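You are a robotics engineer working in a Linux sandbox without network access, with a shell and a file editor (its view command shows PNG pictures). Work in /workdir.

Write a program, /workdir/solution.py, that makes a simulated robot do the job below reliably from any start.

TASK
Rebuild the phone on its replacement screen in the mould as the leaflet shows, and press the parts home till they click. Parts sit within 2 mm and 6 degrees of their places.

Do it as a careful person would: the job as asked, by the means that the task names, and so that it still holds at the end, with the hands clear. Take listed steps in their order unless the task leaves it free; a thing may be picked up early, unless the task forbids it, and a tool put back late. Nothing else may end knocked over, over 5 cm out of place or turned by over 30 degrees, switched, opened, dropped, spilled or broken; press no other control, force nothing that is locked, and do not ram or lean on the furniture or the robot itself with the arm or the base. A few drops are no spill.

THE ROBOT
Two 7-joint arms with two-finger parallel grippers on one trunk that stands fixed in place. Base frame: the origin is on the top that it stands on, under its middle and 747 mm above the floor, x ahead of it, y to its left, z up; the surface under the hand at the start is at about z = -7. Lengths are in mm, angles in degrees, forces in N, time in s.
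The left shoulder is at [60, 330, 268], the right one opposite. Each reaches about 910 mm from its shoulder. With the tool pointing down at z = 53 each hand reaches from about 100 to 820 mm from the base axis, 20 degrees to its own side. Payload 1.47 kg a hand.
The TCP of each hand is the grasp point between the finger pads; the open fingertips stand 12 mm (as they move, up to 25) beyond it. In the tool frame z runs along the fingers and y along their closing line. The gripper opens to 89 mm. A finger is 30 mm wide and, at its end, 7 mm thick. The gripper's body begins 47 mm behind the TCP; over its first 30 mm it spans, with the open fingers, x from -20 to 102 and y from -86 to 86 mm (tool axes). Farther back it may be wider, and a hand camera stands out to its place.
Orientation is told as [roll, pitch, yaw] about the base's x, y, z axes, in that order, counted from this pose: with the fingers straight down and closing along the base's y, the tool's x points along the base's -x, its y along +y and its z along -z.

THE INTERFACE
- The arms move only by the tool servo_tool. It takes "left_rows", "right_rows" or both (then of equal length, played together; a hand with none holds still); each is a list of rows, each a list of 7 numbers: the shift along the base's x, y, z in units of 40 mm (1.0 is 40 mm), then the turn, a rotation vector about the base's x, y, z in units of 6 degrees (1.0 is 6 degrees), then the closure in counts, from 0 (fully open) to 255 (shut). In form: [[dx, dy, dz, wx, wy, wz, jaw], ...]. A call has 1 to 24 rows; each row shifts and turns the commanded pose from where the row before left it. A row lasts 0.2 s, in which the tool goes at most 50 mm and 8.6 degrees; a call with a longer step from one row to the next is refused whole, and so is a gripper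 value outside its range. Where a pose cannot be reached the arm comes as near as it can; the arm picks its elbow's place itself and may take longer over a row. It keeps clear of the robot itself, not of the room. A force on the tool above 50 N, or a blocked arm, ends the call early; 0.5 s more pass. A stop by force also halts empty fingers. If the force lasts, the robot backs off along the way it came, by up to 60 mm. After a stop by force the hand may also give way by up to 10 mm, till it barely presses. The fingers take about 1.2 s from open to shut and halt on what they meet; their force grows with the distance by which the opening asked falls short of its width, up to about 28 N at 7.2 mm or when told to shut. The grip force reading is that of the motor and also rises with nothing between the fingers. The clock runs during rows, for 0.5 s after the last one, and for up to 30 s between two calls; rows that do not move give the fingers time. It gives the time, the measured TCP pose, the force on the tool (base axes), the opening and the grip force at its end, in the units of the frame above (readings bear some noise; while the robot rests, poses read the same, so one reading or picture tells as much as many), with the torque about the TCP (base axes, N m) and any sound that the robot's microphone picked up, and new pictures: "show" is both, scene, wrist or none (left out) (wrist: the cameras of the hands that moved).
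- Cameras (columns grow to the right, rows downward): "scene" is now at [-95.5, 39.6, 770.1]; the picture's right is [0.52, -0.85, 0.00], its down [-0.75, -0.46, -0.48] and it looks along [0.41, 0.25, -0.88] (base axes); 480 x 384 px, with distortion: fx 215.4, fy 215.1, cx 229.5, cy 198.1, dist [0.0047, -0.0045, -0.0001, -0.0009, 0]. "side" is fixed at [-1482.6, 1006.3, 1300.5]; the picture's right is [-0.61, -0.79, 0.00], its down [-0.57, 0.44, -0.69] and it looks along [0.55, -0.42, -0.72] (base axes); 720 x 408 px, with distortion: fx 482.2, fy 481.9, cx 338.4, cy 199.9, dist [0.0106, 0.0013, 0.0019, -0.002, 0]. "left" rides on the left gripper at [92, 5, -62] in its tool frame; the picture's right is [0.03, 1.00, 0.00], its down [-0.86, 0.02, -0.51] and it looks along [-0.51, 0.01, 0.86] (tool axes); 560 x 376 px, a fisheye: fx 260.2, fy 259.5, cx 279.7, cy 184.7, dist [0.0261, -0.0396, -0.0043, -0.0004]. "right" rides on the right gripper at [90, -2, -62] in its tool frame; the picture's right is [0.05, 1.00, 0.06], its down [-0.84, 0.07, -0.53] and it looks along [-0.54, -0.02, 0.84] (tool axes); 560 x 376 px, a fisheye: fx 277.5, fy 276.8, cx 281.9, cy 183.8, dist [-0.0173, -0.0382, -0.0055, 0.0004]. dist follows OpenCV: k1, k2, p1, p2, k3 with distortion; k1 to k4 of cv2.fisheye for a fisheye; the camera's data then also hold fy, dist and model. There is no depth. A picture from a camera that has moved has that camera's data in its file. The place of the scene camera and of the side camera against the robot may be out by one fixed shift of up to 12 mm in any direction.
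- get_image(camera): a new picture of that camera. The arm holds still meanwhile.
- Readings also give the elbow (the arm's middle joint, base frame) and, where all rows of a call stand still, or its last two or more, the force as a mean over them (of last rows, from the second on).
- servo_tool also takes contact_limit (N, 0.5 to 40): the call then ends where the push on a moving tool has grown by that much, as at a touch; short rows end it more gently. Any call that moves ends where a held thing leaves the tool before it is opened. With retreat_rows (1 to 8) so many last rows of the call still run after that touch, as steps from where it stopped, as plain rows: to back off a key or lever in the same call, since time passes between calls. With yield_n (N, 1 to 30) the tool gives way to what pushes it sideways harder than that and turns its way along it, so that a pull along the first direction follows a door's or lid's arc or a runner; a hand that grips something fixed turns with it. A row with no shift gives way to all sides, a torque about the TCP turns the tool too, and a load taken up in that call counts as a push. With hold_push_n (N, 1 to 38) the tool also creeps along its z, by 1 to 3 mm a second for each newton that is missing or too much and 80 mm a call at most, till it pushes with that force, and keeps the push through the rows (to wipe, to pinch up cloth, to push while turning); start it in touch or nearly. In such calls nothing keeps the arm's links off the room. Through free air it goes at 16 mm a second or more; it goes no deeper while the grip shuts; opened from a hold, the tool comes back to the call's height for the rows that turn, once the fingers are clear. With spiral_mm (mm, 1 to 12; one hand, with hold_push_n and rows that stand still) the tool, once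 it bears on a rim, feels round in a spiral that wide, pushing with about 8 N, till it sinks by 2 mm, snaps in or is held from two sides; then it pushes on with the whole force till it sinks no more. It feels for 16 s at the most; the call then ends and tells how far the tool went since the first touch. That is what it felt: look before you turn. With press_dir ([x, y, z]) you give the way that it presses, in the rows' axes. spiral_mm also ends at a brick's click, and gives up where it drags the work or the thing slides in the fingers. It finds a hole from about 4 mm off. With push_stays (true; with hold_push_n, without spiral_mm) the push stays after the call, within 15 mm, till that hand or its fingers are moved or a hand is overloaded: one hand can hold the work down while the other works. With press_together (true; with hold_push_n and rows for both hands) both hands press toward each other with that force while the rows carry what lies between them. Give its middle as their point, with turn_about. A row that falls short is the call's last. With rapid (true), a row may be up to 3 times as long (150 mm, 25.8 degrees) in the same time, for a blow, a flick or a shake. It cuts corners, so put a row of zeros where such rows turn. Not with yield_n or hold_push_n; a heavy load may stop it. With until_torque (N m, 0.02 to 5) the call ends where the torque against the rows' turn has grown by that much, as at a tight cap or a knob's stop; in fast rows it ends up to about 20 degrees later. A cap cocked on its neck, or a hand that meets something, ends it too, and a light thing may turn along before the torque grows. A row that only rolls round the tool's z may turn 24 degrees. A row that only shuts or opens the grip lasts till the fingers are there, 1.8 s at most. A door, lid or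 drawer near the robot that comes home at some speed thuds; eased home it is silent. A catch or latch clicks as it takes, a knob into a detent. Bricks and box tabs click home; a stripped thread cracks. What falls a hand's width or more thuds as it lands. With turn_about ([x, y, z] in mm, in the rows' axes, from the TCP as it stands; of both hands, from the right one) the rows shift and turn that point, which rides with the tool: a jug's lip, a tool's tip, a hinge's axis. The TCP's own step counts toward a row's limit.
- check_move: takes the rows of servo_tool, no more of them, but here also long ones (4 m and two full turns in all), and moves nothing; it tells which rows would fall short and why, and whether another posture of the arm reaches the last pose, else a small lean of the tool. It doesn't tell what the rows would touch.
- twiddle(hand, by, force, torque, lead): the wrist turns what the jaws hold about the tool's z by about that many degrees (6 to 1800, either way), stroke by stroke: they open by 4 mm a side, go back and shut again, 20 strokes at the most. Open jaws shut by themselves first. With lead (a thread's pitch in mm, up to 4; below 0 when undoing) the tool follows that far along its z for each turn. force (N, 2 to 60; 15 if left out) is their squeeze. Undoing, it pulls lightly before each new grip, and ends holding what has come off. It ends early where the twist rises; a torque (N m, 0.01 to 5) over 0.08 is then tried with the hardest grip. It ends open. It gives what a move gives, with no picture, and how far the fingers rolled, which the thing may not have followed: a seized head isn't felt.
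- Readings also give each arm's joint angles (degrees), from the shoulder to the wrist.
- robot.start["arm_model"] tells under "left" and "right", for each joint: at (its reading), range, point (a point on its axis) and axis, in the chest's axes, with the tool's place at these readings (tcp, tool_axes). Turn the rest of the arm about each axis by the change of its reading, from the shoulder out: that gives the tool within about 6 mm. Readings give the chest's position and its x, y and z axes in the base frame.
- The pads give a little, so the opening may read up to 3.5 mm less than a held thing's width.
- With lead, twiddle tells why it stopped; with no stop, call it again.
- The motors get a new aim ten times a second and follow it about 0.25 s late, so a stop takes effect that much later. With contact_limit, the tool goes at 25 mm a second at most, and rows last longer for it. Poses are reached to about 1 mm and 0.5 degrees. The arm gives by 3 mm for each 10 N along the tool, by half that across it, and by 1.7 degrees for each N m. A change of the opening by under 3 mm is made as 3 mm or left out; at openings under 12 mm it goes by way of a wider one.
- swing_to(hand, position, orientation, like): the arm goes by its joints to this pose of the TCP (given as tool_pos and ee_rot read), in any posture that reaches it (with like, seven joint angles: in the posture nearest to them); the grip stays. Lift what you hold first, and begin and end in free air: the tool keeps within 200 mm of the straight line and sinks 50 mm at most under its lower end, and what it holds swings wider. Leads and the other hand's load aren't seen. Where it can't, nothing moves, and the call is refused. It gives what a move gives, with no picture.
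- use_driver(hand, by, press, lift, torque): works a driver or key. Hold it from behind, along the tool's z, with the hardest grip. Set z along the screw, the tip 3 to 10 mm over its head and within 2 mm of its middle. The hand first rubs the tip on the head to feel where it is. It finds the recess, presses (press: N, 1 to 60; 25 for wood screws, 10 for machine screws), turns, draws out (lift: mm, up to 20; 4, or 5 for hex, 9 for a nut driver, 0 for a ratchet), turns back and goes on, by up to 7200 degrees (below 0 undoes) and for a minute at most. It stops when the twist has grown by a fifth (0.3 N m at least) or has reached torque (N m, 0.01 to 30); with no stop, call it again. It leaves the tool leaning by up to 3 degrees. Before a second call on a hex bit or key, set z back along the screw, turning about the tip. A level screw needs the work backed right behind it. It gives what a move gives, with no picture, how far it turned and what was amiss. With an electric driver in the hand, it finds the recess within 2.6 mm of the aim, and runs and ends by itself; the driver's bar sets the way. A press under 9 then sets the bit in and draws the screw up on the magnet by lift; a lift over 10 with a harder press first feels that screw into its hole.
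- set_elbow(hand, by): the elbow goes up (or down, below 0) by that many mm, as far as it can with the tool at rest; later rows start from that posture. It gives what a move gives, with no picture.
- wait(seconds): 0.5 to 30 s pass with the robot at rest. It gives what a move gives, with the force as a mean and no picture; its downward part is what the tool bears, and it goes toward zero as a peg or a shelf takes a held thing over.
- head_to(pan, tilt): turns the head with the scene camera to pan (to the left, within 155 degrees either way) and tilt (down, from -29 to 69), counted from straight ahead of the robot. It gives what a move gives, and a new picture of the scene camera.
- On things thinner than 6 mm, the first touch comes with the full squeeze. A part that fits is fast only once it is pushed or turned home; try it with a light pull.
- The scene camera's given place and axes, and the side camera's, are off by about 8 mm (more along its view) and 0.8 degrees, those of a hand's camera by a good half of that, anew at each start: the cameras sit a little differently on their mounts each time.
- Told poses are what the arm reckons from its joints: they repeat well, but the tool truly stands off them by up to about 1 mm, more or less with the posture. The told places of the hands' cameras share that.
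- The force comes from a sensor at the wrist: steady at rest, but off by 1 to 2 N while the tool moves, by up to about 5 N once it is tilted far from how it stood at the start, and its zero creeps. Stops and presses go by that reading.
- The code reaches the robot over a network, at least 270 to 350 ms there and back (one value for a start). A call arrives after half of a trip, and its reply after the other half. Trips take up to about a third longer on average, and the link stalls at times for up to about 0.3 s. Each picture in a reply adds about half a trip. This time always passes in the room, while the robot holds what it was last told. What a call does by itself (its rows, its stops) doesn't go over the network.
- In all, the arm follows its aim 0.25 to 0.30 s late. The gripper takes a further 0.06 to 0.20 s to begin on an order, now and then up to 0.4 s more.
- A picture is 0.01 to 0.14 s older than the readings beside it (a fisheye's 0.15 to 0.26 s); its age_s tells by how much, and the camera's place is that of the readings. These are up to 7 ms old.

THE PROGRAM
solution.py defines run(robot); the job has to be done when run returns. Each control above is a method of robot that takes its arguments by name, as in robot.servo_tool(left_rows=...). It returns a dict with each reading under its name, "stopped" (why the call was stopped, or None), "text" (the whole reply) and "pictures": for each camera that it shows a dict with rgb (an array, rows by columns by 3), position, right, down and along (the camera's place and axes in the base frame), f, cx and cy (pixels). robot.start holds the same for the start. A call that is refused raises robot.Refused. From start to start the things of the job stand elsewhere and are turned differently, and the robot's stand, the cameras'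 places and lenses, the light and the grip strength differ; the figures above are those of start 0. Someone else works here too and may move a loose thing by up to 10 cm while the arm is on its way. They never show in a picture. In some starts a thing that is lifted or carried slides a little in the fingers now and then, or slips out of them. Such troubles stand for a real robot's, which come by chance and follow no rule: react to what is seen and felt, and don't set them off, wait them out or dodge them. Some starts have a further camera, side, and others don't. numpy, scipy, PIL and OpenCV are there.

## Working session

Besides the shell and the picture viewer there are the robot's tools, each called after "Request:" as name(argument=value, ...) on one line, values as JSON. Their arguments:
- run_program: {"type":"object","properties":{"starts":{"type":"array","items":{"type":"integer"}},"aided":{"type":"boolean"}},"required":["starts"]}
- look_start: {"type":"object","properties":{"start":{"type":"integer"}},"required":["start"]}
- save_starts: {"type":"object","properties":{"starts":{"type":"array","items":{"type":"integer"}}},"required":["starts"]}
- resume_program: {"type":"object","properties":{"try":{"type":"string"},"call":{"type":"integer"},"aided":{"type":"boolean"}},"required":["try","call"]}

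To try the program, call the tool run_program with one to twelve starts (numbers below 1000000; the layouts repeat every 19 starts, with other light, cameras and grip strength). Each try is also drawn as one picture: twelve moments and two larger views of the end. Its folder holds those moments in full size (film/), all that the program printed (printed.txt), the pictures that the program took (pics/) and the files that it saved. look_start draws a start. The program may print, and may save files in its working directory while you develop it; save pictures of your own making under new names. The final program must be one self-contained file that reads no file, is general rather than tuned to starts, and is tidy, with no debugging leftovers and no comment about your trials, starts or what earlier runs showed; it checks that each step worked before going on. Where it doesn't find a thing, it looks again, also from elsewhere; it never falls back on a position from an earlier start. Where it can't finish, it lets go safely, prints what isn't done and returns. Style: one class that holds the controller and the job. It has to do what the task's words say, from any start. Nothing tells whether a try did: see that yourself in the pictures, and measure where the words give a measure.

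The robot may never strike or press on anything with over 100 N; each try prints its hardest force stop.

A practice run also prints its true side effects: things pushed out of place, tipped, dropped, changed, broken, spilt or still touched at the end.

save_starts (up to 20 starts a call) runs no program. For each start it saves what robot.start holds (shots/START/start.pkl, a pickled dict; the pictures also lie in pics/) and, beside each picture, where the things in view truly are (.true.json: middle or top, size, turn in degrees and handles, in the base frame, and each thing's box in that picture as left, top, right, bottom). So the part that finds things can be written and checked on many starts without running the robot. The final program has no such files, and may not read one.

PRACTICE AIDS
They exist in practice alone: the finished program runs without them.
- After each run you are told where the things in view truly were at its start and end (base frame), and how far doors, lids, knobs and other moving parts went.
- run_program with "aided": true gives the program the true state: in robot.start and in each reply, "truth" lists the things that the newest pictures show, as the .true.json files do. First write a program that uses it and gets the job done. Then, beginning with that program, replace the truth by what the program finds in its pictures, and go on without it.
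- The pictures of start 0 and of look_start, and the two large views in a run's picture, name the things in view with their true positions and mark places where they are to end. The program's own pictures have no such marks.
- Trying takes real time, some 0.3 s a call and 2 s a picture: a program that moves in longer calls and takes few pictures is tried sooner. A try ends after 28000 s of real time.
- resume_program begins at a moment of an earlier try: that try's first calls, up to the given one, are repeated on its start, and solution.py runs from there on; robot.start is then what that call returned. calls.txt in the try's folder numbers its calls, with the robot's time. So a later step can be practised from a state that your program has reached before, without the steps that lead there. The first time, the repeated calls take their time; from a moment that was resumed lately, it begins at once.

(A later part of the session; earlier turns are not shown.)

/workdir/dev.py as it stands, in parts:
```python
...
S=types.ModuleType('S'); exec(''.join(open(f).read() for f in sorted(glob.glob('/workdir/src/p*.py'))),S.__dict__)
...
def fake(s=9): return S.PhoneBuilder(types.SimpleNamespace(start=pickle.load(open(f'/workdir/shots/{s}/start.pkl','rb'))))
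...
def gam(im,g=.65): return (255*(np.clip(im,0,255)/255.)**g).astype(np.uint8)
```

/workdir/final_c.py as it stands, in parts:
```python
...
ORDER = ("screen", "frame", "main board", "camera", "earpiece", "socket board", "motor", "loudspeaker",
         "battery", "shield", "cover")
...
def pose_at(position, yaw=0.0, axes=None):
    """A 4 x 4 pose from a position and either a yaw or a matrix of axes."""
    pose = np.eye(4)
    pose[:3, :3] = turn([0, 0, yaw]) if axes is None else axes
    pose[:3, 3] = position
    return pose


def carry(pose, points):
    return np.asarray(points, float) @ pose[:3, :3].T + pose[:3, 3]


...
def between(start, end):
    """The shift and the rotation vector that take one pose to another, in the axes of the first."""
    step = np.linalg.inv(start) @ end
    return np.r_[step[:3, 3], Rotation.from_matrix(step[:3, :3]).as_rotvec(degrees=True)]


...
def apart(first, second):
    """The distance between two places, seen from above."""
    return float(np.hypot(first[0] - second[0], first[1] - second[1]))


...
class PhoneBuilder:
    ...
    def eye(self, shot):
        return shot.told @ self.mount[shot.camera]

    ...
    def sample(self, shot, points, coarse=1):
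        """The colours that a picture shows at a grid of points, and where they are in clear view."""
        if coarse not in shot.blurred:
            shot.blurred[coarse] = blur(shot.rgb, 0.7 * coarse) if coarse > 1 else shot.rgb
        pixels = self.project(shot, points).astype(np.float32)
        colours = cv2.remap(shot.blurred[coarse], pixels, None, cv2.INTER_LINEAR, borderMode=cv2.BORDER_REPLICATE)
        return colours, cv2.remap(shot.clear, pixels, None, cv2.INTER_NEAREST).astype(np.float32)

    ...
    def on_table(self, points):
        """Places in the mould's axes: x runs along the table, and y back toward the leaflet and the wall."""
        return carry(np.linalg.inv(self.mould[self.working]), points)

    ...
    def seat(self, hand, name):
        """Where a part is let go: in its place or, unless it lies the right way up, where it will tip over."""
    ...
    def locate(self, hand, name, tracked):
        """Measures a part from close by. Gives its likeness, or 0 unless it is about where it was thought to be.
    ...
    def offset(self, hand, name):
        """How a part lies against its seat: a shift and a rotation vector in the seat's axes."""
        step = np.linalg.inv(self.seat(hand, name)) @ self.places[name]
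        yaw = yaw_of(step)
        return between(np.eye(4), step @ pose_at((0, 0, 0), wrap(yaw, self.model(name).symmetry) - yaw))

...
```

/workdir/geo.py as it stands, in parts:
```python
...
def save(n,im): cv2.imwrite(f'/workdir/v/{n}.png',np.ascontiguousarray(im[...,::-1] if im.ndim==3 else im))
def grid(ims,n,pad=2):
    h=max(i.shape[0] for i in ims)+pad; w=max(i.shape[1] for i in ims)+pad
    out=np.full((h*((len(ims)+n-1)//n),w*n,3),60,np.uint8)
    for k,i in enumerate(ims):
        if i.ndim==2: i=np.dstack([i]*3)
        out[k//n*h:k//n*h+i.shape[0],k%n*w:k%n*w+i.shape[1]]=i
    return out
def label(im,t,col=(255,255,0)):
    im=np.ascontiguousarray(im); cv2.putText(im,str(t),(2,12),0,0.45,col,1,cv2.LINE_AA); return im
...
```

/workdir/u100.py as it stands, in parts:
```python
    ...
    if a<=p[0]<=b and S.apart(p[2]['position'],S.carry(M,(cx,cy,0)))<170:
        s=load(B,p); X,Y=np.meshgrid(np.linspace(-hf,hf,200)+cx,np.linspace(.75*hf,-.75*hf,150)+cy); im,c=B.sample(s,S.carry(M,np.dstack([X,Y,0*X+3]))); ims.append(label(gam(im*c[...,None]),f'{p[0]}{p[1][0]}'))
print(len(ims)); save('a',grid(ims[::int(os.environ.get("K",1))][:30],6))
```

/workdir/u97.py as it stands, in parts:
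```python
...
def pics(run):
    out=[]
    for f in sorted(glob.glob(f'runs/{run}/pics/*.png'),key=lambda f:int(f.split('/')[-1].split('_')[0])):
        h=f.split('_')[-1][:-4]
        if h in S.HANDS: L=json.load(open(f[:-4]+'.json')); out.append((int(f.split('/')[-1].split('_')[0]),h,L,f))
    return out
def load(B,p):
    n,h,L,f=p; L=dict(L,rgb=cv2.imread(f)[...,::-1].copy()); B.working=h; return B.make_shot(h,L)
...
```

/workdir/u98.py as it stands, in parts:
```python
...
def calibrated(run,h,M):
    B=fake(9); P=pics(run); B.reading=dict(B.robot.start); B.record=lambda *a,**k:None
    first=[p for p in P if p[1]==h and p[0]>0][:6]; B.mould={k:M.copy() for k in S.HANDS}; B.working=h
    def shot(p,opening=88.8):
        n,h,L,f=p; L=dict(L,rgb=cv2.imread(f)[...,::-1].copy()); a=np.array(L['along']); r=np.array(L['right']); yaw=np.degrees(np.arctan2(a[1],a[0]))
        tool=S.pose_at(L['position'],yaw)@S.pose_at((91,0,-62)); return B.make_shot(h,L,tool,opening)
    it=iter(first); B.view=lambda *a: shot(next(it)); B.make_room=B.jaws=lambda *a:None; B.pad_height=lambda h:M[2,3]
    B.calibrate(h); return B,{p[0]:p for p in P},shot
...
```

View /workdir/v/a.png

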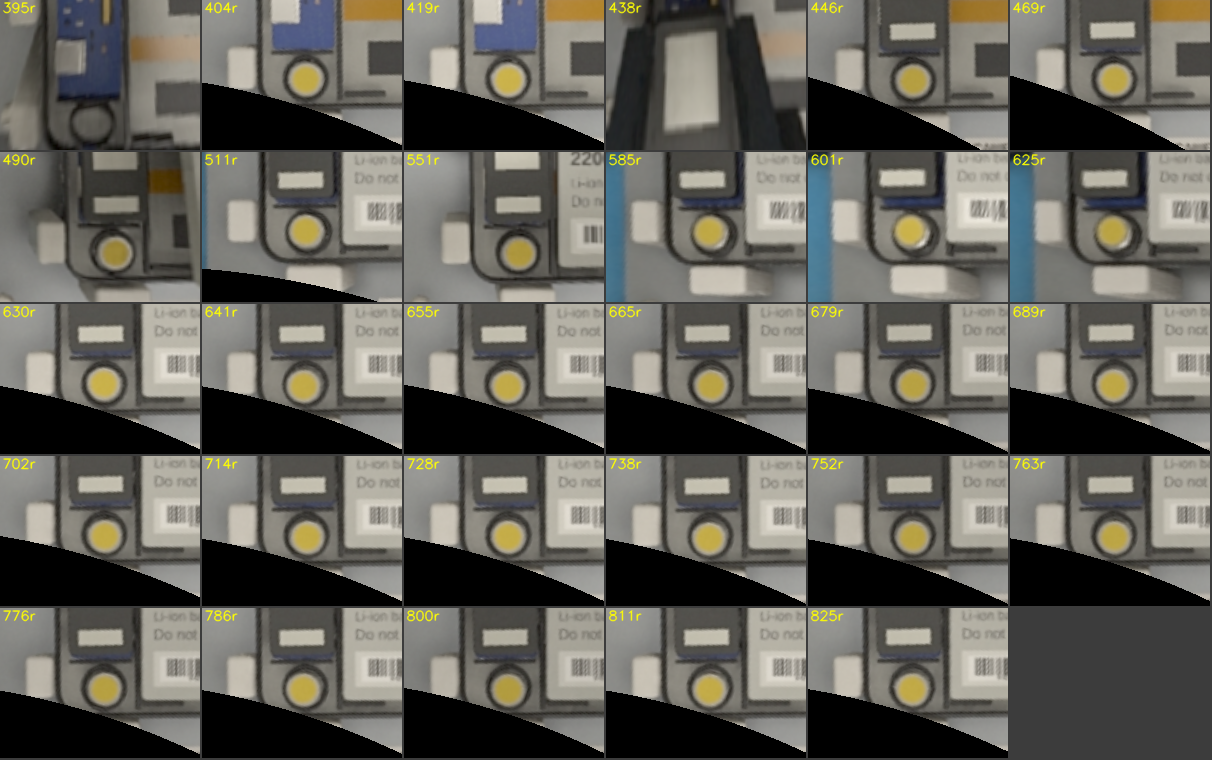

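```bash
cd /workdir && cat > u108.py <<'E'
from u98 import *
B,P,shot=calibrated('085_start6017','right',S.pose_at((186,232,13.2),-93)); h='right'
for pairs,seated in (([(403,404),(418,419)],S.ORDER[:6]),([(629,630),(640,641),(654,655),(664,665),(678,679),(688,689),(701,702),(713,714),(1093,1094),(1107,1108)],[n for n in S.ORDER[:-1] if n!='motor'])):
    for pair in pairs:
        B.seated=list(seated); B.carried['motor']=True; B.places={'motor':B.seat(h,'motor')}; B.two_views=lambda *a:[shot(P[n],0) for n in pair]
        with contextlib.redirect_stdout(io.StringIO()): c=B.locate(h,'motor',True)
        print(pair,round(c,2),B.offset(h,'motor'),S.between(np.eye(4),B.phone)[[0,1,5]],B.mould[h][:3,3],[B.on_table(P[n][2]['position']).round() for n in pair] if pair[0] in(403,629) else '',[round(m.visible,2) for m in B.matches[0].matches])
E
python3 u108.py
```

```text
0.91 0.93 0.96 0.86 0.9 0.85 [186.19 232.85  13.2 ] -92.71 [ 0.81 -3.43 -4.94 -0.1  -0.02  0.26] 1.0167 0.79
(403, 404) 0.84 [ 0.74  0.49  0.81  0.    0.   -0.14] [-0.08  0.04  0.02] [186.47 233.17  13.24] [array([  6., 124., 121.]), array([-35.,   0., 120.])] [1.0, 1.0]
(418, 419) 0.84 [ 0.67  0.39  0.53  0.    0.   -0.13] [-0.06 -0.01  0.04] [186.36 233.03  13.25]  [1.0, 1.0]
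(629, 630) 0.85 [ 0.38  1.32  0.89 11.1  -0.3  -0.49] [-0.09 -0.03  0.12] [186.24 232.98  13.1 ] [array([  5., 126., 121.]), array([-36.,   1., 121.])] [1.0, 1.0]
(640, 641) 0.88 [-0.4   0.64  0.69 11.54  2.9   0.34] [-0.1  -0.02  0.12] [186.23 233.15  13.08]  [1.0, 1.0]
(654, 655) 0.85 [ 0.69  0.44  1.1   7.68 -1.62  0.43] [-0.05 -0.01  0.09] [186.17 233.25  13.12]  [1.0, 1.0]
(664, 665) 0.84 [0.7  0.5  1.04 6.67 2.87 0.1 ] [-0.11 -0.02  0.11] [186.29 232.97  13.1 ]  [1.0, 1.0]
(678, 679) 0.8 [ 0.86  0.65  1.36  6.23  4.09 -0.25] [-0.17  0.03  0.12] [186.39 233.02  13.15]  [1.0, 1.0]
(688, 689) 0.86 [ 0.09  0.56  1.22  8.72  4.6  -0.16] [-0.13  0.03  0.12] [186.42 232.95  13.21]  [1.0, 1.0]
(701, 702) 0.83 [0.85 0.64 1.12 6.97 1.67 0.43] [-0.14  0.03  0.1 ] [186.56 233.06  13.08]  [1.0, 1.0]
(713, 714) 0.83 [0.85 0.59 1.19 6.52 2.5  0.48] [-0.15 -0.03  0.12] [186.34 233.03  13.2 ]  [1.0, 1.0]
(1093, 1094) 0.87 [-0.15  0.56  0.9   9.55  4.   -0.01] [-0.1  -0.01  0.1 ] [186.35 233.09  13.17]  [1.0, 1.0]
(1107, 1108) 0.83 [0.75 0.89 1.12 9.51 2.14 0.08] [-0.1   0.04  0.11] [186.42 233.11  13.22]  [1.0, 1.0]
```

```bash
cd /workdir
cat > u109.py <<'E'
from u97 import *
B=fake(9); M=S.pose_at((252,54,2),0); ims=[]; hf=55; out=[]
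for p in pics('085_start6004'):
    if p[0]<170: continue
    near=S.apart(p[2]['position'],M[:3,3])<115 and p[2]['position'][2]<200; out.append(str(p[0])+p[1][0] if near else '.')
    if near:
        s=load(B,p); X,Y=np.meshgrid(np.linspace(-hf,hf,200),np.linspace(.75*hf,-.75*hf,150)); im,c=B.sample(s,S.carry(M,np.dstack([X,Y,0*X]))); ims.append(label(gam(im*c[...,None]),f'{p[0]}{p[1][0]}'))
print(' '.join(out).replace('. ','.')); save('a',grid(ims[::max(len(ims)//24,1)][:24],6))
E
python3 u109.py
```

```text
.174l 177l 180l .......229l ..251l 254l ..............288l 291l 292l 294l .303l 307l ...........345l 347l .355l 358l ...............396l 398l .406l 410l .....................469l 473l ....................530l 533l ...................578l 580l .589l 593l ...................651l 654l ......................711l 715l ...................763l 765l .772l 779l ........................856l 860l ...................911l 913l .922l 925l ...................972l 974l .983l 990l ....................1041r 1059r ..1088l .1096l 1100l ...................1152l 1154l .1162l 1165l ...................1211l 1213l .1221l 1224l ......................1278l 1285l ......................1352l 1356l ...................1401l ..1411l 1414l ...................1457l 1459l .1466l 1473l ....................1527l .1534l 1537l .......................1590l 1594l ......................1652l 1655l ......................1707l 1710l .................1754l 1756l .1764l 1767l ......................1826l 1829l ..........................1891l 1895l ......................1955l 1962l ..........................2039l 2046l ......................2103l 2110l ...................2161l 2163l
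```

View /workdir/v/a.png

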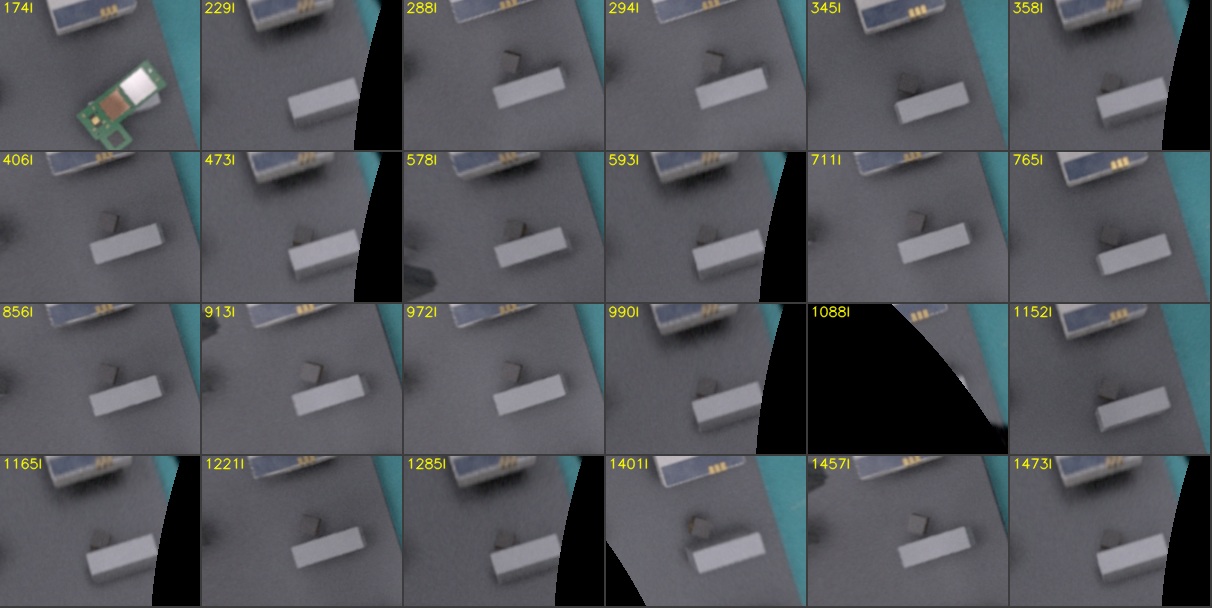

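```bash
cd /workdir && cmp solution.py final_c.py && wc -l solution.py src/*.py && cat src/p6_job.py
```

```text
  1921 solution.py
    14 src/p0_head.py
   122 src/p1_models.py
    70 src/p1b_consts.py
   157 src/p2_helpers.py
   342 src/p3_vision.py
   257 src/p4_motion.py
   376 src/p5_find.py
   641 src/p6_job.py
  3900 total

    # ---- Planning a grip ----

    def fingertips(self, tool, opening, slack=0.0):
        """Points on the ends of both fingers, and within some slack round them."""
        reach, z = FINGER_WIDTH / 2 + slack / 4, -self.tip_length(opening)
        tip = lattice((-reach, opening / 2 + 0.3, z), (reach, opening / 2 + FINGER_END + slack, z), (21, 9, 1))
        return carry(tool, np.r_[tip, tip * (1, -1, 1)])

    def shanks(self, tool, opening):
        """Points farther up both fingers, which overhang their ends where they lean."""
        return np.concatenate([self.fingertips(tool @ pose_at((0, 0, height)), opening) for height in (6, 12)])[::4]

    def pad_edges(self, tool, width):
        """Points along both fingertips, just within the width that they close on."""
        reach, z = FINGER_WIDTH / 2, -self.tip_length(width)
        edge = np.linspace((-reach, width / 2 - 1.5, z), (reach, width / 2 - 1.5, z), 21)
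        return carry(tool, np.r_[edge, edge * (1, -1, 1)])

    def overlap(self, points, model, pose):
        """How far each of some points would have to rise to be clear of a thing."""
        local = carry(np.linalg.inv(pose), points)[:, None] / self.scale
        low, high = model.boxes[:, 0], model.boxes[:, 1]
        over = ((local[..., :2] > low[:, :2]) & (local[..., :2] < high[:, :2])).all(-1)
        return np.max((high[:, 2] - local[..., 2]) * over, axis=1, initial=0.0) * self.scale

    def neighbours(self, hand, name, points):
        """How far each of some points near a part would have to rise to be clear of the mould and the other parts."""
        place = self.places[name]
        things = [(self.model(other), pose) for other, pose in self.places.items()
                  if other != name and apart(pose[:3, 3], place[:3, 3]) < 130]
        things += [self.backdrop(hand, place)] if self.backdrop(hand, place) else []
        return np.max([np.zeros(len(points))] + [self.overlap(points, *thing) for thing in things], axis=0)

    def clutter(self, hand, name, points):
        """The same with the dark rests and their pale pedestals, as the last close pictures show them."""
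        rises, pad = [self.neighbours(hand, name, points)], self.mould[hand][2, 3] + self.rest_rise

        def within(thing, pose, margin):
            local = carry(np.linalg.inv(levelled(pose)), points)[:, :2]
            return (np.abs(local) < self.model(thing).corners.max(0)[:2] * self.scale + margin).all(1)

        bare = ~within("mould", self.mould[hand], 3) & ~within(name, self.places[name], 1.5)
        lit = ~within(name, self.places[name], 4.5)  # The part's own shadow is as dark as a rest.
        at_stand = np.any([within(other, stand, 35) for other, stand in self.stands.items()], axis=0)
        for level, where in ((TRAY, bare & lit), (PEDESTAL, bare & at_stand)):
            for shot, pale in self.close_shots:
                seen = self.sample(shot, at_height(points[:, :2], pad + level)[None], 2)[0][0]
                darkest, palest = (25, pale + 12) if level == TRAY else (pale, 255)
                where = where & (np.ptp(seen, axis=1) < 15) & (darkest < seen[:, 1]) & (seen[:, 1] < palest)
            rises.append((pad + level - points[:, 2]) * where * bool(self.close_shots))
        return np.max(rises, axis=0)

    def fallen(self, hand, name):
        """Tells whether a part lies anywhere but level on a pedestal."""
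        place = self.places[name]
        height = place[2, 3] - self.mould[hand][2, 3] + 2 * (name == "cover")  # The cover's rim hangs down.
        return bool(self.roll[name] or tilt_of(place) > 6 or abs(height - PEDESTAL) > 4.2)

    def overhangs(self, hand, name, tool, width):
        """Tells whether a small part is wider than its pedestal between the fingers, so that they can go deeper."""
        across = np.abs(turn([0, 0, yaw_of(tool) - self.row_heading])[:2, 1])
        pedestal = 0.8 * self.scale * np.ptp(self.model(name).corners, axis=0)[:2] @ across
        return name in POCKETED and not self.fallen(hand, name) and pedestal < 0.96 * width

    def lies_thin(self, hand, name):
        """Tells whether a board or a sheet lies flat on the ground, too low for the pads."""
        return name in THIN and self.fallen(hand, name) and tilt_of(self.places[name]) < 4

    def floor_under(self, name):
        return carry(self.places[name], self.model(name).corners * self.scale)[:, 2].min()

    def release_pose(self, hand, name, grip, width):
        """The lowest pose that holds a part over its seat and touches nothing, and the part's fall from there.

        Where the hand has to lean, the part's low edge is set over its place and the rest falls flat.
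        """
        seat, corners = self.seat(hand, name), self.model(name).corners * self.scale
        tool = self.leaned_in_reach(hand, seat @ grip)
        gaps = carry(tool @ np.linalg.inv(grip), corners) - carry(seat, corners)
        gaps = gaps[corners[:, 2] == 0]
        tool[:3, 3] -= gaps[gaps[:, 2].argmin()]
        lift, slope = self.overlap(self.fingertips(tool, width, 2.5), *self.backdrop(hand, seat)), np.ptp(gaps[:, 2])
        fall = max(lift.max() + slope / 2, 0 if self.roll[name] else LEAST_FALL.get(name, 0))
        return raised(tool, fall - slope / 2), fall

    def grip_pose(self, name, grip, flip, shift, pitch, roll, pinch):
        """The tool's pose in a part's axes for one of its grips, leaned so that both pads still hold it.

        In a pinch the low corners of the fingertips hold it instead.
        """
        yaw, x, y, width, depth = grip
        tips = pose_at((x * self.scale, y * self.scale, -depth), yaw + flip)
        if shift:
            tips = tips @ pose_at((shift + np.linalg.inv(tips)[0, 3], 0, 0))
        if pitch:
            way = np.sign(pitch)
            span = way * carry(np.linalg.inv(tips), self.model(name).corners * self.scale)[:, 0]
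            sink = min(np.ptp(span), 12) / 2 * np.tan(np.radians(abs(pitch)))
            corner = (way * min(span.max() + 1, FINGER_WIDTH / 2), 0, -sink)
            if pinch:
                corner = (way * (span.mean() + 2), 0, depth)
            tips = tips @ pose_at(corner, axes=turn([0, pitch, 0])) @ pose_at((-way * FINGER_WIDTH / 2, 0, 0))
        sink = width / 2 * np.tan(np.radians(abs(roll)))
        return moved(tips, (0, 0, -sink, roll, 0, 0)) @ pose_at((0, 0, self.tip_length(width * self.scale)))

    def ways(self, hand, name):
        """The ways in which a hand can take a part to its seat, the best first."""
        place, seat, fallen = self.places[name], self.seat(hand, name), self.fallen(hand, name)
        parking = self.parking(OTHER[hand], [place[:3, 3], seat[:3, 3]])[0]
        leans = sorted(product(range(-24, 25, 3), range(-9, 10, 3)), key=lambda lean: abs(lean[0]) + 2 * abs(lean[1]))
        shifts = (0, -5, 5, -9, 9, -13, 13, -17, 17) if fallen else (0,)
        styles = [(shift, 0) for shift in shifts] + [(0, 12)] * self.lies_thin(hand, name) + [(0, 21)] * fallen
        grips = [grip for grip in GRIPS[name] if self.roll[name] != 90 or grip[0] == 0]
        found = []
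        for (rank, grip), flip, (shift, pinch) in product(enumerate(grips), (0, 180), styles):
            width, least = grip[3] * self.scale, np.inf
            if abs(shift) > max(13, 10.5 + np.ptp(self.model(name).corners[:, grip[0] // 90]) / 2):
                continue
            for pitch, roll in leans:
                effort = abs(pitch) / 12 + abs(roll) * (0.1 + width / 200)
                if effort + np.hypot(pitch, roll) / 5 > least + 1 or (pinch and (abs(pitch) < pinch or roll)):
                    continue
                hold, put = self.grip_pose(name, grip, flip, shift, pitch, roll, pinch), None
                for spin in range(0, 360, max(self.model(name).symmetry, 30 if fallen else 15)):
                    take = place @ pose_at((0, 0, 0), spin) @ hold
                    if self.strain(hand, take) == np.inf:
                        continue
                    if put is None:
                        put, fall = self.release_pose(hand, name, hold, width)
                    ease = effort + self.strain(hand, take) + self.strain(hand, put)
                    least = min(least, ease)
                    if ease < min(least + 3, np.inf):
                        heading, sector = (yaw_of(take) + 15) % 360 // 30, (name, rank, (yaw_of(take) + 15) % 180 // 30)
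                        keys = [sector, (*sector, pinch, shift if heading < 6 else -shift),
                                (name, rank, hand, flip, shift, pinch, spin)]
                        risk = self.risk(hand, name, grip, take, pinch)
                        cost = ease + risk + fall / 2 + abs(shift) / 15 + 1.1 * sum(map(self.tried.count, keys))
                        found.append(SimpleNamespace(cost=cost + parking, risk=risk,
                                                     note=(rank, flip, shift, spin, pitch, roll, round(float(fall), 1), round(tilt_of(put))),  # DEV
                                                     keys=keys, grip=hold, take=take, put=put, width=width))
        return sorted(found, key=lambda way: way.cost)

    def risk(self, hand, name, grip, take, pinch):
        """What speaks against a grip: that the fingers are held up, so that they would ride over the part's edge."""
        width, fallen = grip[3] * self.scale, self.fallen(hand, name)
        ground = self.floor_under(name) if fallen else -np.inf

        def rises(obstacles, points):
            heights = obstacles(hand, name, points)
            return np.sort(heights * (points[:, 2] + heights > ground + 1.3))

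        tips, faces = self.fingertips(take, width, 5.0), self.pad_edges(take, width)
        blocked = max(rises(self.clutter, np.r_[tips, faces] if fallen else tips)[-4],
                      rises(self.neighbours, np.r_[tips, faces, self.shanks(take, width + 8)])[-1])
        held_up = max(blocked + 0.8 * (fallen and blocked > 0), ground - tips[:, 2].min(), 0)
        narrow = fallen and rises(self.neighbours, self.fingertips(take, width, 12.0))[-1] > held_up + 5
        depths = np.split(self.overlap(faces, self.model(name), self.places[name]) - held_up, 2)
        bite = min(np.percentile(depth[depth > 0], 70) if depth.max() > 0.5 else 0 for depth in depths)
        if name in THIN and self.roll[name]:
            bite = min(bite, 1.2)  # An overturned board slopes down to the ground on one side.
        bite += (1.5 if name in THIN else 0.5) * (pinch > 0 and bite > 0)
        crosswise = (grip != GRIPS[name][0] and not fallen) * (4 if name in THIN else 1)
        crosswise += name in POCKETED and not fallen and not self.overhangs(hand, name, take, width)
        return 3 * max(2.7 - bite, 0) + width / 25 * (bite < 2.6) + 4 * (bite < 1.8) + crosswise + 2 * narrow

    def over(self, hand, tool, opening, height, load=((0, 0, 0),)):
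        """A pose shifted up or down till the fingertips, and the corners of a load, are a height over the pad."""
        points = np.r_[self.fingertips(tool, opening), carry(tool, load)]
        return raised(tool, self.mould[hand][2, 3] + height - points[:, 2].min())

    def choose_way(self, hand, name):
        """The best way to take a part that the arm says it can go, if there is one."""
        for way in self.ways(hand, name)[:16]:
            start, end = (self.over(hand, pose, way.width, CARRY) for pose in (way.take, way.put))
            across = self.route(hand, end, 0, start)
            if self.can_go(hand, [start, way.take, start] + across[::len(across) // 10 + 1] + [end, way.put]):
                print("  way", hand, way.note, round(way.cost, 1), "risk", round(way.risk, 1), "r", round(self.polar(hand, way.take[:3, 3])[0]), round(self.polar(hand, way.put[:3, 3])[0]))  # DEV
                return way
            print("  no way", way.note)  # DEV
            self.tried += way.keys[-1:] * 2
        return None

    def rear_edge(self, name, place, bearing, aside):
        """The spot on the top edge of a part that fingers meet as they push it toward a bearing."""
        model = self.model(name)
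        middle = place @ pose_at(model.boxes[0].mean(0) * (1, 1, 0) * self.scale, bearing - yaw_of(place))
        lane = lattice((-70, aside - FINGER_END, 0), (0, aside + FINGER_END, 0), (141, 7, 1))
        heights = self.overlap(carry(middle, lane), model, place)
        rear = np.argmin(lane[:, 0] * (heights > 0))
        return carry(middle, (lane[rear, 0], aside, heights[rear]))

    def pushing_styles(self, hand, name, place, step):
        """The ways to move a part from behind: the fingers lean on its rear edge like a wedge, or they shove it."""
        bearing, at_seat = np.degrees(np.arctan2(step[1], step[0])), self.at_seat(self.working, name)
        ahead, floor = turn([0, 0, bearing]), self.floor_under(name)
        on_rest = abs(floor - self.mould[hand][2, 3] - self.rest_rise - TRAY) < 2.5
        gain = 12 if on_rest else 4 if name in POCKETED or not at_seat else -1
        for aside, end in product((0, -6, 6)[:3 if gain < 0 else 1], (1, -1)):
            rear, cost = self.rear_edge(name, place, bearing, aside), abs(aside) / 6 + (end < 0) - gain
            yield "wedge", rear - ahead @ (2.2, 0, 1), bearing + 90 + 90 * end, end * WEDGE, cost + 6 * on_rest
            if np.linalg.norm(step) > 3.5 and rear[2] > floor + 1.8:
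                spot = rear - ahead @ (3, 0, rear[2] - floor - 0.6)
                yield "shove", spot, bearing + 90 - 90 * end, end * SHOVE, cost - 4

    def closed_up(self, name, pose, ahead):
        """A pose of the shut fingers, moved along a direction till they stand just short of a part."""
        tips, gaps = self.fingertips(pose, 0), np.arange(-6, 12, 0.5)
        meets = [self.overlap(tips + gap * ahead, self.model(name), self.places[name]).max() > 0.3 for gap in gaps]
        return pose_at((gaps[np.argmax(meets)] - 3) * any(meets) * ahead) @ pose

    def rested(self, hand, pose, spot, on_edge):
        """A pose leaned into reach, with the lowest corner or edge of the shut fingers on a spot."""
        for _ in range(4):
            pose = self.leaned_in_reach(hand, pose, 7.0)
            tilt = tilt_of(pose)
            if on_edge and tilt > 1.5:
                pose = pose @ pose_at((0, 0, 0), wrap(np.degrees(np.arctan2(pose[2, 1], pose[2, 0])), 180))
            tips = self.fingertips(pose, 0)
            lowest = tips[tips[:, 2] <= tips[:, 2].min() + min(0.03 * tilt, 0.3)].mean(0)
            pose[:3, 3] += (spot - lowest) * ((1, 1, 1) if tilt > 1.5 else (0, 0, 1))
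        return pose

    def resting_poses(self, hand, name, place, step=(0, 0)):
        """The ways to set the shut fingers on a part alone, to press it or move it by a step; the best first.
< truncated lines 237-387 >
...= carry(held, self.model(name).corners * self.scale)
        start, end, hover = (self.over(hand, pose, width, height, load)
                             for pose, height in ((self.aim[hand], CARRY), (put, CARRY), (put, HOVER)))
        poses = self.line(self.aim[hand], start, 6.0) + [start]
        poses += self.crossing(hand, start, end, self.wrist_now(hand), 25.0) + [end] + self.line(end, hover, 4.0)
        arrived = self.play(hand, poses + [hover] * 4, show="wrist")
        reached = np.argmin([apart(pose[:3, 3], self.tool(hand)[:3, 3]) for pose in poses])
        self.trails[name] = [(pose @ held)[:3, 3] for pose in poses[reached::-1]]
        self.tried, self.misses[name], self.last_seen[name] = [], [], len(self.album)
        self.attempts, self.patience = 0, 10
        if not arrived or self.opening(hand) < width - 4:
            del self.places[name]
            raise RuntimeError(f"the {name} did not get to the mould")
        self.places[name] = self.tool(hand) @ held
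        self.trim(hand)
        return self.shot(hand)

    def lay_in(self, hand, name, shot, width):
        """Measures a held part and its seat in one picture, lowers the part and lets go of it."""
        guess = self.places[name]
        self.measure_phone(hand, [self.without(shot, name, guess)])
        shot.dimmest = 0.3
        along = np.abs(guess[:3, :3].T @ shot.tool[:3, :3])
        match = self.settle_fit([shot], name, guess, (*(along @ (2.0, 0.3, 0.3)), 0.7), self.backdrop(hand, guess),
                                tilt=(along @ (1.0, 6.0, 0.0))[:2])
        # One picture cannot tell a small part's slight slide in the fingers from its height in them.
        slid = np.abs(between(guess, match.pose)[:3]).max() > (2.3 if name in POCKETED else 0.9)
        part = match.pose if match.likeness > (0.4 if slid else 1 if name in POCKETED else LIKE) else guess
        print("  held", round(match.likeness, 2), round(match.visible, 2), between(guess, match.pose).round(2), "phone", between(np.eye(4), self.phone).round(2)[[0, 1, 5]], end=" ")  # DEV
        self.record("held", name, [shot], guess=guess, pose=match.pose, likeness=match.likeness)  # DEV
        grip = np.linalg.inv(part) @ shot.tool
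        fall = self.release_pose(hand, name, grip, width)[1]  # DEV
        goal = raised(self.release_pose(hand, name, grip, width)[0], 0.5)
        aim = goal.copy()
        for _ in range(5):
            above = raised(aim, max(3.0, self.aim[hand][2, 3] - aim[2, 3]))
            touched = self.feel(hand, above, 3.0) or self.feel(hand, aim, 1.5)
            error = self.tool(hand)[:2, 3] - goal[:2, 3]
            if touched or np.linalg.norm(error) < 0.3:
                break
            aim[:2, 3] -= error / 2
        print("put", _, touched, (self.tool(hand) - goal)[:3, 3].round(2), "fall", round(fall, 1))  # DEV
        self.let_go(hand)
        self.places[name] = raised(self.seat(hand, name), TRAY - POST if self.roll[name] else 1.0)

    def let_go(self, hand):
        """Opens the fingers just enough to free what they hold, and lifts them clear."""
        self.jaws(hand, max(self.opening(hand) + 7, 14.0))
        self.lift_clear(hand)

    def lift_clear(self, hand):
        above = self.over(hand, self.aim[hand], self.opening(hand), CARRY + 9)
        if above[2, 3] > self.aim[hand][2, 3] and not self.play(hand, self.line(self.aim[hand], above, 6.0)):
            self.back_off(hand)

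    def pushed(self, hand, pose, depth):
        """A pose aimed into the work, and a little toward the shoulder, as a loaded arm creeps outward."""
        inward = unit(self.shoulder(hand) - pose[:2, 3])
        return pose_at(np.r_[0.3 * inward, -1] * depth) @ pose

    def choose_rest(self, hand, name, ways, step=(0, 0)):
        """The best way to rest the fingers on a part that the arm says it can go, with a step aside and up again."""
        for way in ways:
            above, aside = self.over(hand, way.pose, 0, CARRY + 9), pose_at((*step, 0))
            if way.cost < np.inf and self.can_go(hand, [above, way.pose, aside @ way.pose, aside @ above]):
                print("  rest", way.key[2:], round(way.cost, 1), end=" ")  # DEV
                self.tried.append(way.key)
                return way
            self.tried += [way.key] * 3
        raise RuntimeError(f"the {hand} hand cannot reach the {name}")

    def touch(self, hand, name, way):
        """Sets the shut fingers on a part or behind it, and gives the force that they read in free air."""
        pose, depth = way.pose, 0 if way.style == "shove" else 6
        self.jaws(hand, 0)
        self.travel(hand, self.over(hand, pose, 0, CARRY + 2))
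        rest = self.force(hand)
        if not (self.feel(hand, raised(pose, 6), 3.0) or self.feel(hand, raised(pose, -depth))) and depth:
            raise RuntimeError(f"the fingers do not feel the {name}")
        self.spot = pose  # DEV
        print(" touch", round(tilt_of(pose)), round(self.tool(hand)[2, 3] - pose[2, 3], 2), way.style, end=" ")  # DEV
        if self.tool(hand)[2, 3] - pose[2, 3] > 5 + tilt_of(self.places[name]) / 4:
            raise RuntimeError(f"something is in the way of the {name}")
        self.tried.remove(way.key)
        return rest

    def slide(self, hand, name, goal, beyond=0.0):
        """Slides a part to a pose with the shut fingers, which go on by some way beyond."""
        place = self.lying(hand, name)
        step = goal[:2, 3] - place[:2, 3]
        way = self.choose_rest(hand, name, self.resting_poses(hand, name, place, step), step)
        self.touch(hand, name, way)
        motion, repeats = pose_at((*step, 0)), self.tried.count((name, "nudge", way.style))
        self.tried.append((name, "nudge", way.style))
        if way.style == "drag":
            motion = levelled(goal) @ np.linalg.inv(levelled(place))
            depth, beyond = SLIDE_DEPTH + min(repeats, 2), beyond * (np.linalg.norm(step) > 0.4)
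        elif way.style == "wedge":
            depth, beyond = 0.0, max(beyond, 1.5)
        else:
            depth, beyond = -1.2 * bool(self.reading["stopped"]), 2.3
        start = self.pushed(hand, self.tool(hand), depth)
        end = pose_at((*beyond * unit(step), -motion[2, 3])) @ motion @ start
        self.play(hand, [start] * 2)
        self.play(hand, self.line(start, end, 1.5) + [end] * 2, contact_limit=4.0 if way.style == "shove" else 8.0)
        print("slid", between(start, end).round(1)[[0, 1, 5]], between(start, self.tool(hand)).round(1)[[0, 1, 2, 5]], self.force(hand))  # DEV
        self.lift_clear(hand)
        self.places[name] = goal.copy()

    def press(self, hand, name, limit):
        """Presses a part straight down, harder step by step, till it clicks or the force is at a limit.

        A part that has popped out of its clip before is pressed on a little beyond the click.
        """
        sounds = len(self.clip_sounds)
        way = self.choose_rest(hand, name, self.resting_poses(hand, name, self.seat(hand, name)))
        rest, touch = self.touch(hand, name, way), self.tool(hand)
        for _ in range(20):
            push = self.force(hand) - rest
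            if len(self.clip_sounds) > sounds:
                limit = min(limit, push[2] + LIGHT_PRESS * bool(sounds))
            if push[2] >= limit:
                break
            step = float(np.clip((min(limit, 30.0) + 2 - push[2]) / 2.6, 1.0, 2.0))
            if not self.play(hand, [pose_at((*0.15 * push[:2], 0)) @ self.pushed(hand, self.aim[hand], step)] * 2):
                break
        print("pressed", (self.force(hand) - rest).round(), (self.tool(hand) - self.spot)[:3, 3].round(2), self.clicked)  # DEV
        if len(self.clip_sounds) == sounds and name not in UNCLIPPED:
            self.wiggle(hand, touch)
        self.play(hand, self.line(self.aim[hand], raised(touch, 2), 3.0))
        self.lift_clear(hand)

    def wiggle(self, hand, touch):
        """Eases a press off in small circles, so that a part that has caught on an edge slips in."""
        poses = self.line(self.aim[hand], touch, 0.5)[4:]
        self.play(hand, [pose_at(turn([0, 0, 45 * k]) @ (0.5 + 0.13 * (touch - pose)[2, 3], 0, 0)) @ pose
                         for k, pose in enumerate(poses)])
        print("  wiggled", self.clicked)  # DEV

    def recover(self, hand):
        """Sets down whatever a hand still holds, and lifts the hand clear."""
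        if self.jaw[hand] == 255 and self.opening(hand) > 3:
            if self.force(hand)[2] < 4:
                ground = self.over(hand, self.aim[hand], self.opening(hand), MAT)
                self.play(hand, self.line(self.aim[hand], ground, 2.0), contact_limit=2.0)
            self.let_go(hand)
        self.lift_clear(hand)

    # ---- The job ----

    def hand_for(self, name):
        """The hand that is best placed for the next thing to do with a part."""
        def cost(hand):
            if self.at_seat(self.working, name):
                effort = self.resting_poses(hand, name, self.seat(hand, name))[0].cost
            else:
                ways = self.ways(hand, name)
                effort = ways[0].cost if ways else 100 + self.resting_poses(hand, name, self.places[name])[0].cost
            return effort + 1.5 * (hand != self.working), self.polar(hand, self.places[name][:3, 3])[0]
        return min(HANDS, key=cost)

    def fetch(self, hand, name, sure):
        """Lays a part in its seat or, where the fingers cannot get round it, slides it into the open first."""
        self.attempts += 1
        if self.attempts % self.patience == 0 and (self.roll[name] or not sure):
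            self.misses[name].append(self.places.pop(name)[:3, 3])
            return "looked"
        way = self.choose_way(hand, name)
        hemmed_in = not way or way.risk > 10 or self.attempts % 4 == 0
        if hemmed_in and self.fallen(hand, name) and not self.at_seat(hand, name):
            self.slide(hand, name, self.open_ground(hand, name))
            self.tried = [key for key in self.tried if key[1] == "slide"]
            return "slid"
        if not way:
            raise RuntimeError(f"the {hand} hand cannot take the {name} to its seat")
        grip, self.clip_sounds = self.pick(hand, name, way), []
        self.lay_in(hand, name, self.bring(hand, name, grip, way.width), way.width)
        return "laid in"

    def advance(self, name, steps):
        """Looks at a part and does the next thing that it needs after some steps. Gives the name of that step."""
        if name not in self.places:
            self.look_round(name)
        self.close_shots = []
        hand = self.hand_for(name)
        if steps == ["none"]:
            self.overview(*self.on_table(self.places[name][:3, 3])[:2] * 0.55, hand)
        credit = self.locate(hand, name, steps[-1] != "looked")
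        if self.clicked and (credit < VERY_LIKE or self.at_seat(hand, name)):
            print("  offset", credit and self.offset(hand, name).round(2))  # DEV
            return "home"  # A click counts unless the part is plainly seen elsewhere.
        if not credit:
            return "looked"
        if not self.at_seat(hand, name):
            return self.fetch(hand, name, credit > SURE)
        offset = self.offset(hand, name)
        print("  offset", offset.round(2), "phone", between(np.eye(4), self.phone).round(2)[[0, 1, 5]])  # DEV
        shift = np.hypot(*offset[:2]) + abs(np.radians(offset[5])) * np.abs(self.model(name).corners).max() / 2
        flat = offset[2] < (1.0 if name in UNCLIPPED else 2.3) and np.hypot(*offset[3:5]) < 5
        presses = steps[-2:].count("pressed") * (steps[-1] == "pressed")
        slack = 0.5 * (flat and steps.count("nudged") >= 3)  # A flat part that will not budge is held by its seat.
        if presses and name in UNCLIPPED and flat and shift < 1.3 + slack:
            return "home"
        stuck = set(steps[-7:]) <= {"nudged", "pressed", "failed"} and not flat
        if stuck and len(steps) % 3 == 0 and (name not in POCKETED or abs(offset[5]) > 25):
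            return self.fetch(hand, name, True)
        askew = abs(offset[5]) > (5 if name in POCKETED else 3.5) + min(steps.count("nudged") // 2, 3)
        if askew or shift > (1.1 + slack, 0.6, 0.0)[presses]:
            beyond = 0.3 + 1.5 * (name in POCKETED and not flat) + 0.7 * steps[-3:].count("nudged")
            self.slide(hand, name, raised(self.seat(hand, name), 1.0), beyond)
            return "nudged"
        self.press(hand, name, LIGHT_PRESS if name in UNCLIPPED else FULL_PRESS)
        return "pressed"

    def install(self, name, last_step="none"):
        """Works on one part till it is heard to click, or seen to lie flat, in its place."""
        steps, self.clip_sounds, self.tried, self.blanks = [last_step], [], [], []
        self.attempts, self.patience = 0, 5
        print("==", name, self.reading["clock"])  # DEV
        while steps[-1] != "home":
            if len(steps) > 40:
                raise RuntimeError(f"the {name} would not go home")
            try:
                steps.append(self.advance(name, steps))
            except SETBACKS as setback:
                print(f"Trying again: {setback}.")
                self.recover(self.working)
                steps.append("failed")
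        self.seated.append(name)
        self.places.pop(name, None)

    def check_loose_parts(self):
        """Sees that the small parts without a clip still lie in their pockets."""
        for name in sorted(set(UNCLIPPED) & set(POCKETED)):
            self.seated.remove(name)
            self.places[name] = self.seat(self.working, name)
            self.install(name, "pressed")

    def build(self):
        try:
            for hand in HANDS:
                self.park(hand)
            self.find_mould()
            for hand in sorted(HANDS, key=lambda hand: abs(self.polar(hand, self.mould[hand][:3, 3])[0] - 450)):
                self.calibrate(hand)
                if np.allclose(self.mount[OTHER[hand]], np.eye(4)):
                    self.mould[OTHER[hand]], self.scales[OTHER[hand]] = self.mould[hand].copy(), self.scale
            self.survey()
            for name in ORDER[:-1]:
                self.install(name)
            self.check_loose_parts()
            self.install(ORDER[-1])
        except (*SETBACKS, LookupError, self.robot.Refused) as setback:
            print(f"Stopped: {setback}. Not done: {', '.join(name for name in ORDER if name not in self.seated)}.")
            if self.mould:
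                self.recover(self.working)
        self.park(self.working)
        print("END", self.reading["clock"], len(self.seated))  # DEV


def run(robot):
    np.set_printoptions(suppress=True, linewidth=200, legacy="1.25")  # DEV
    import builtins; log = open("log.txt", "w", buffering=1)  # DEV
    def tee(*a, **k): builtins.print(*a, **k, file=log); str(a[0]).startswith(("Stopped", "!!!", "END")) and builtins.print(*a)  # DEV
    globals()["print"] = tee  # DEV
    PhoneBuilder(robot).build()
```

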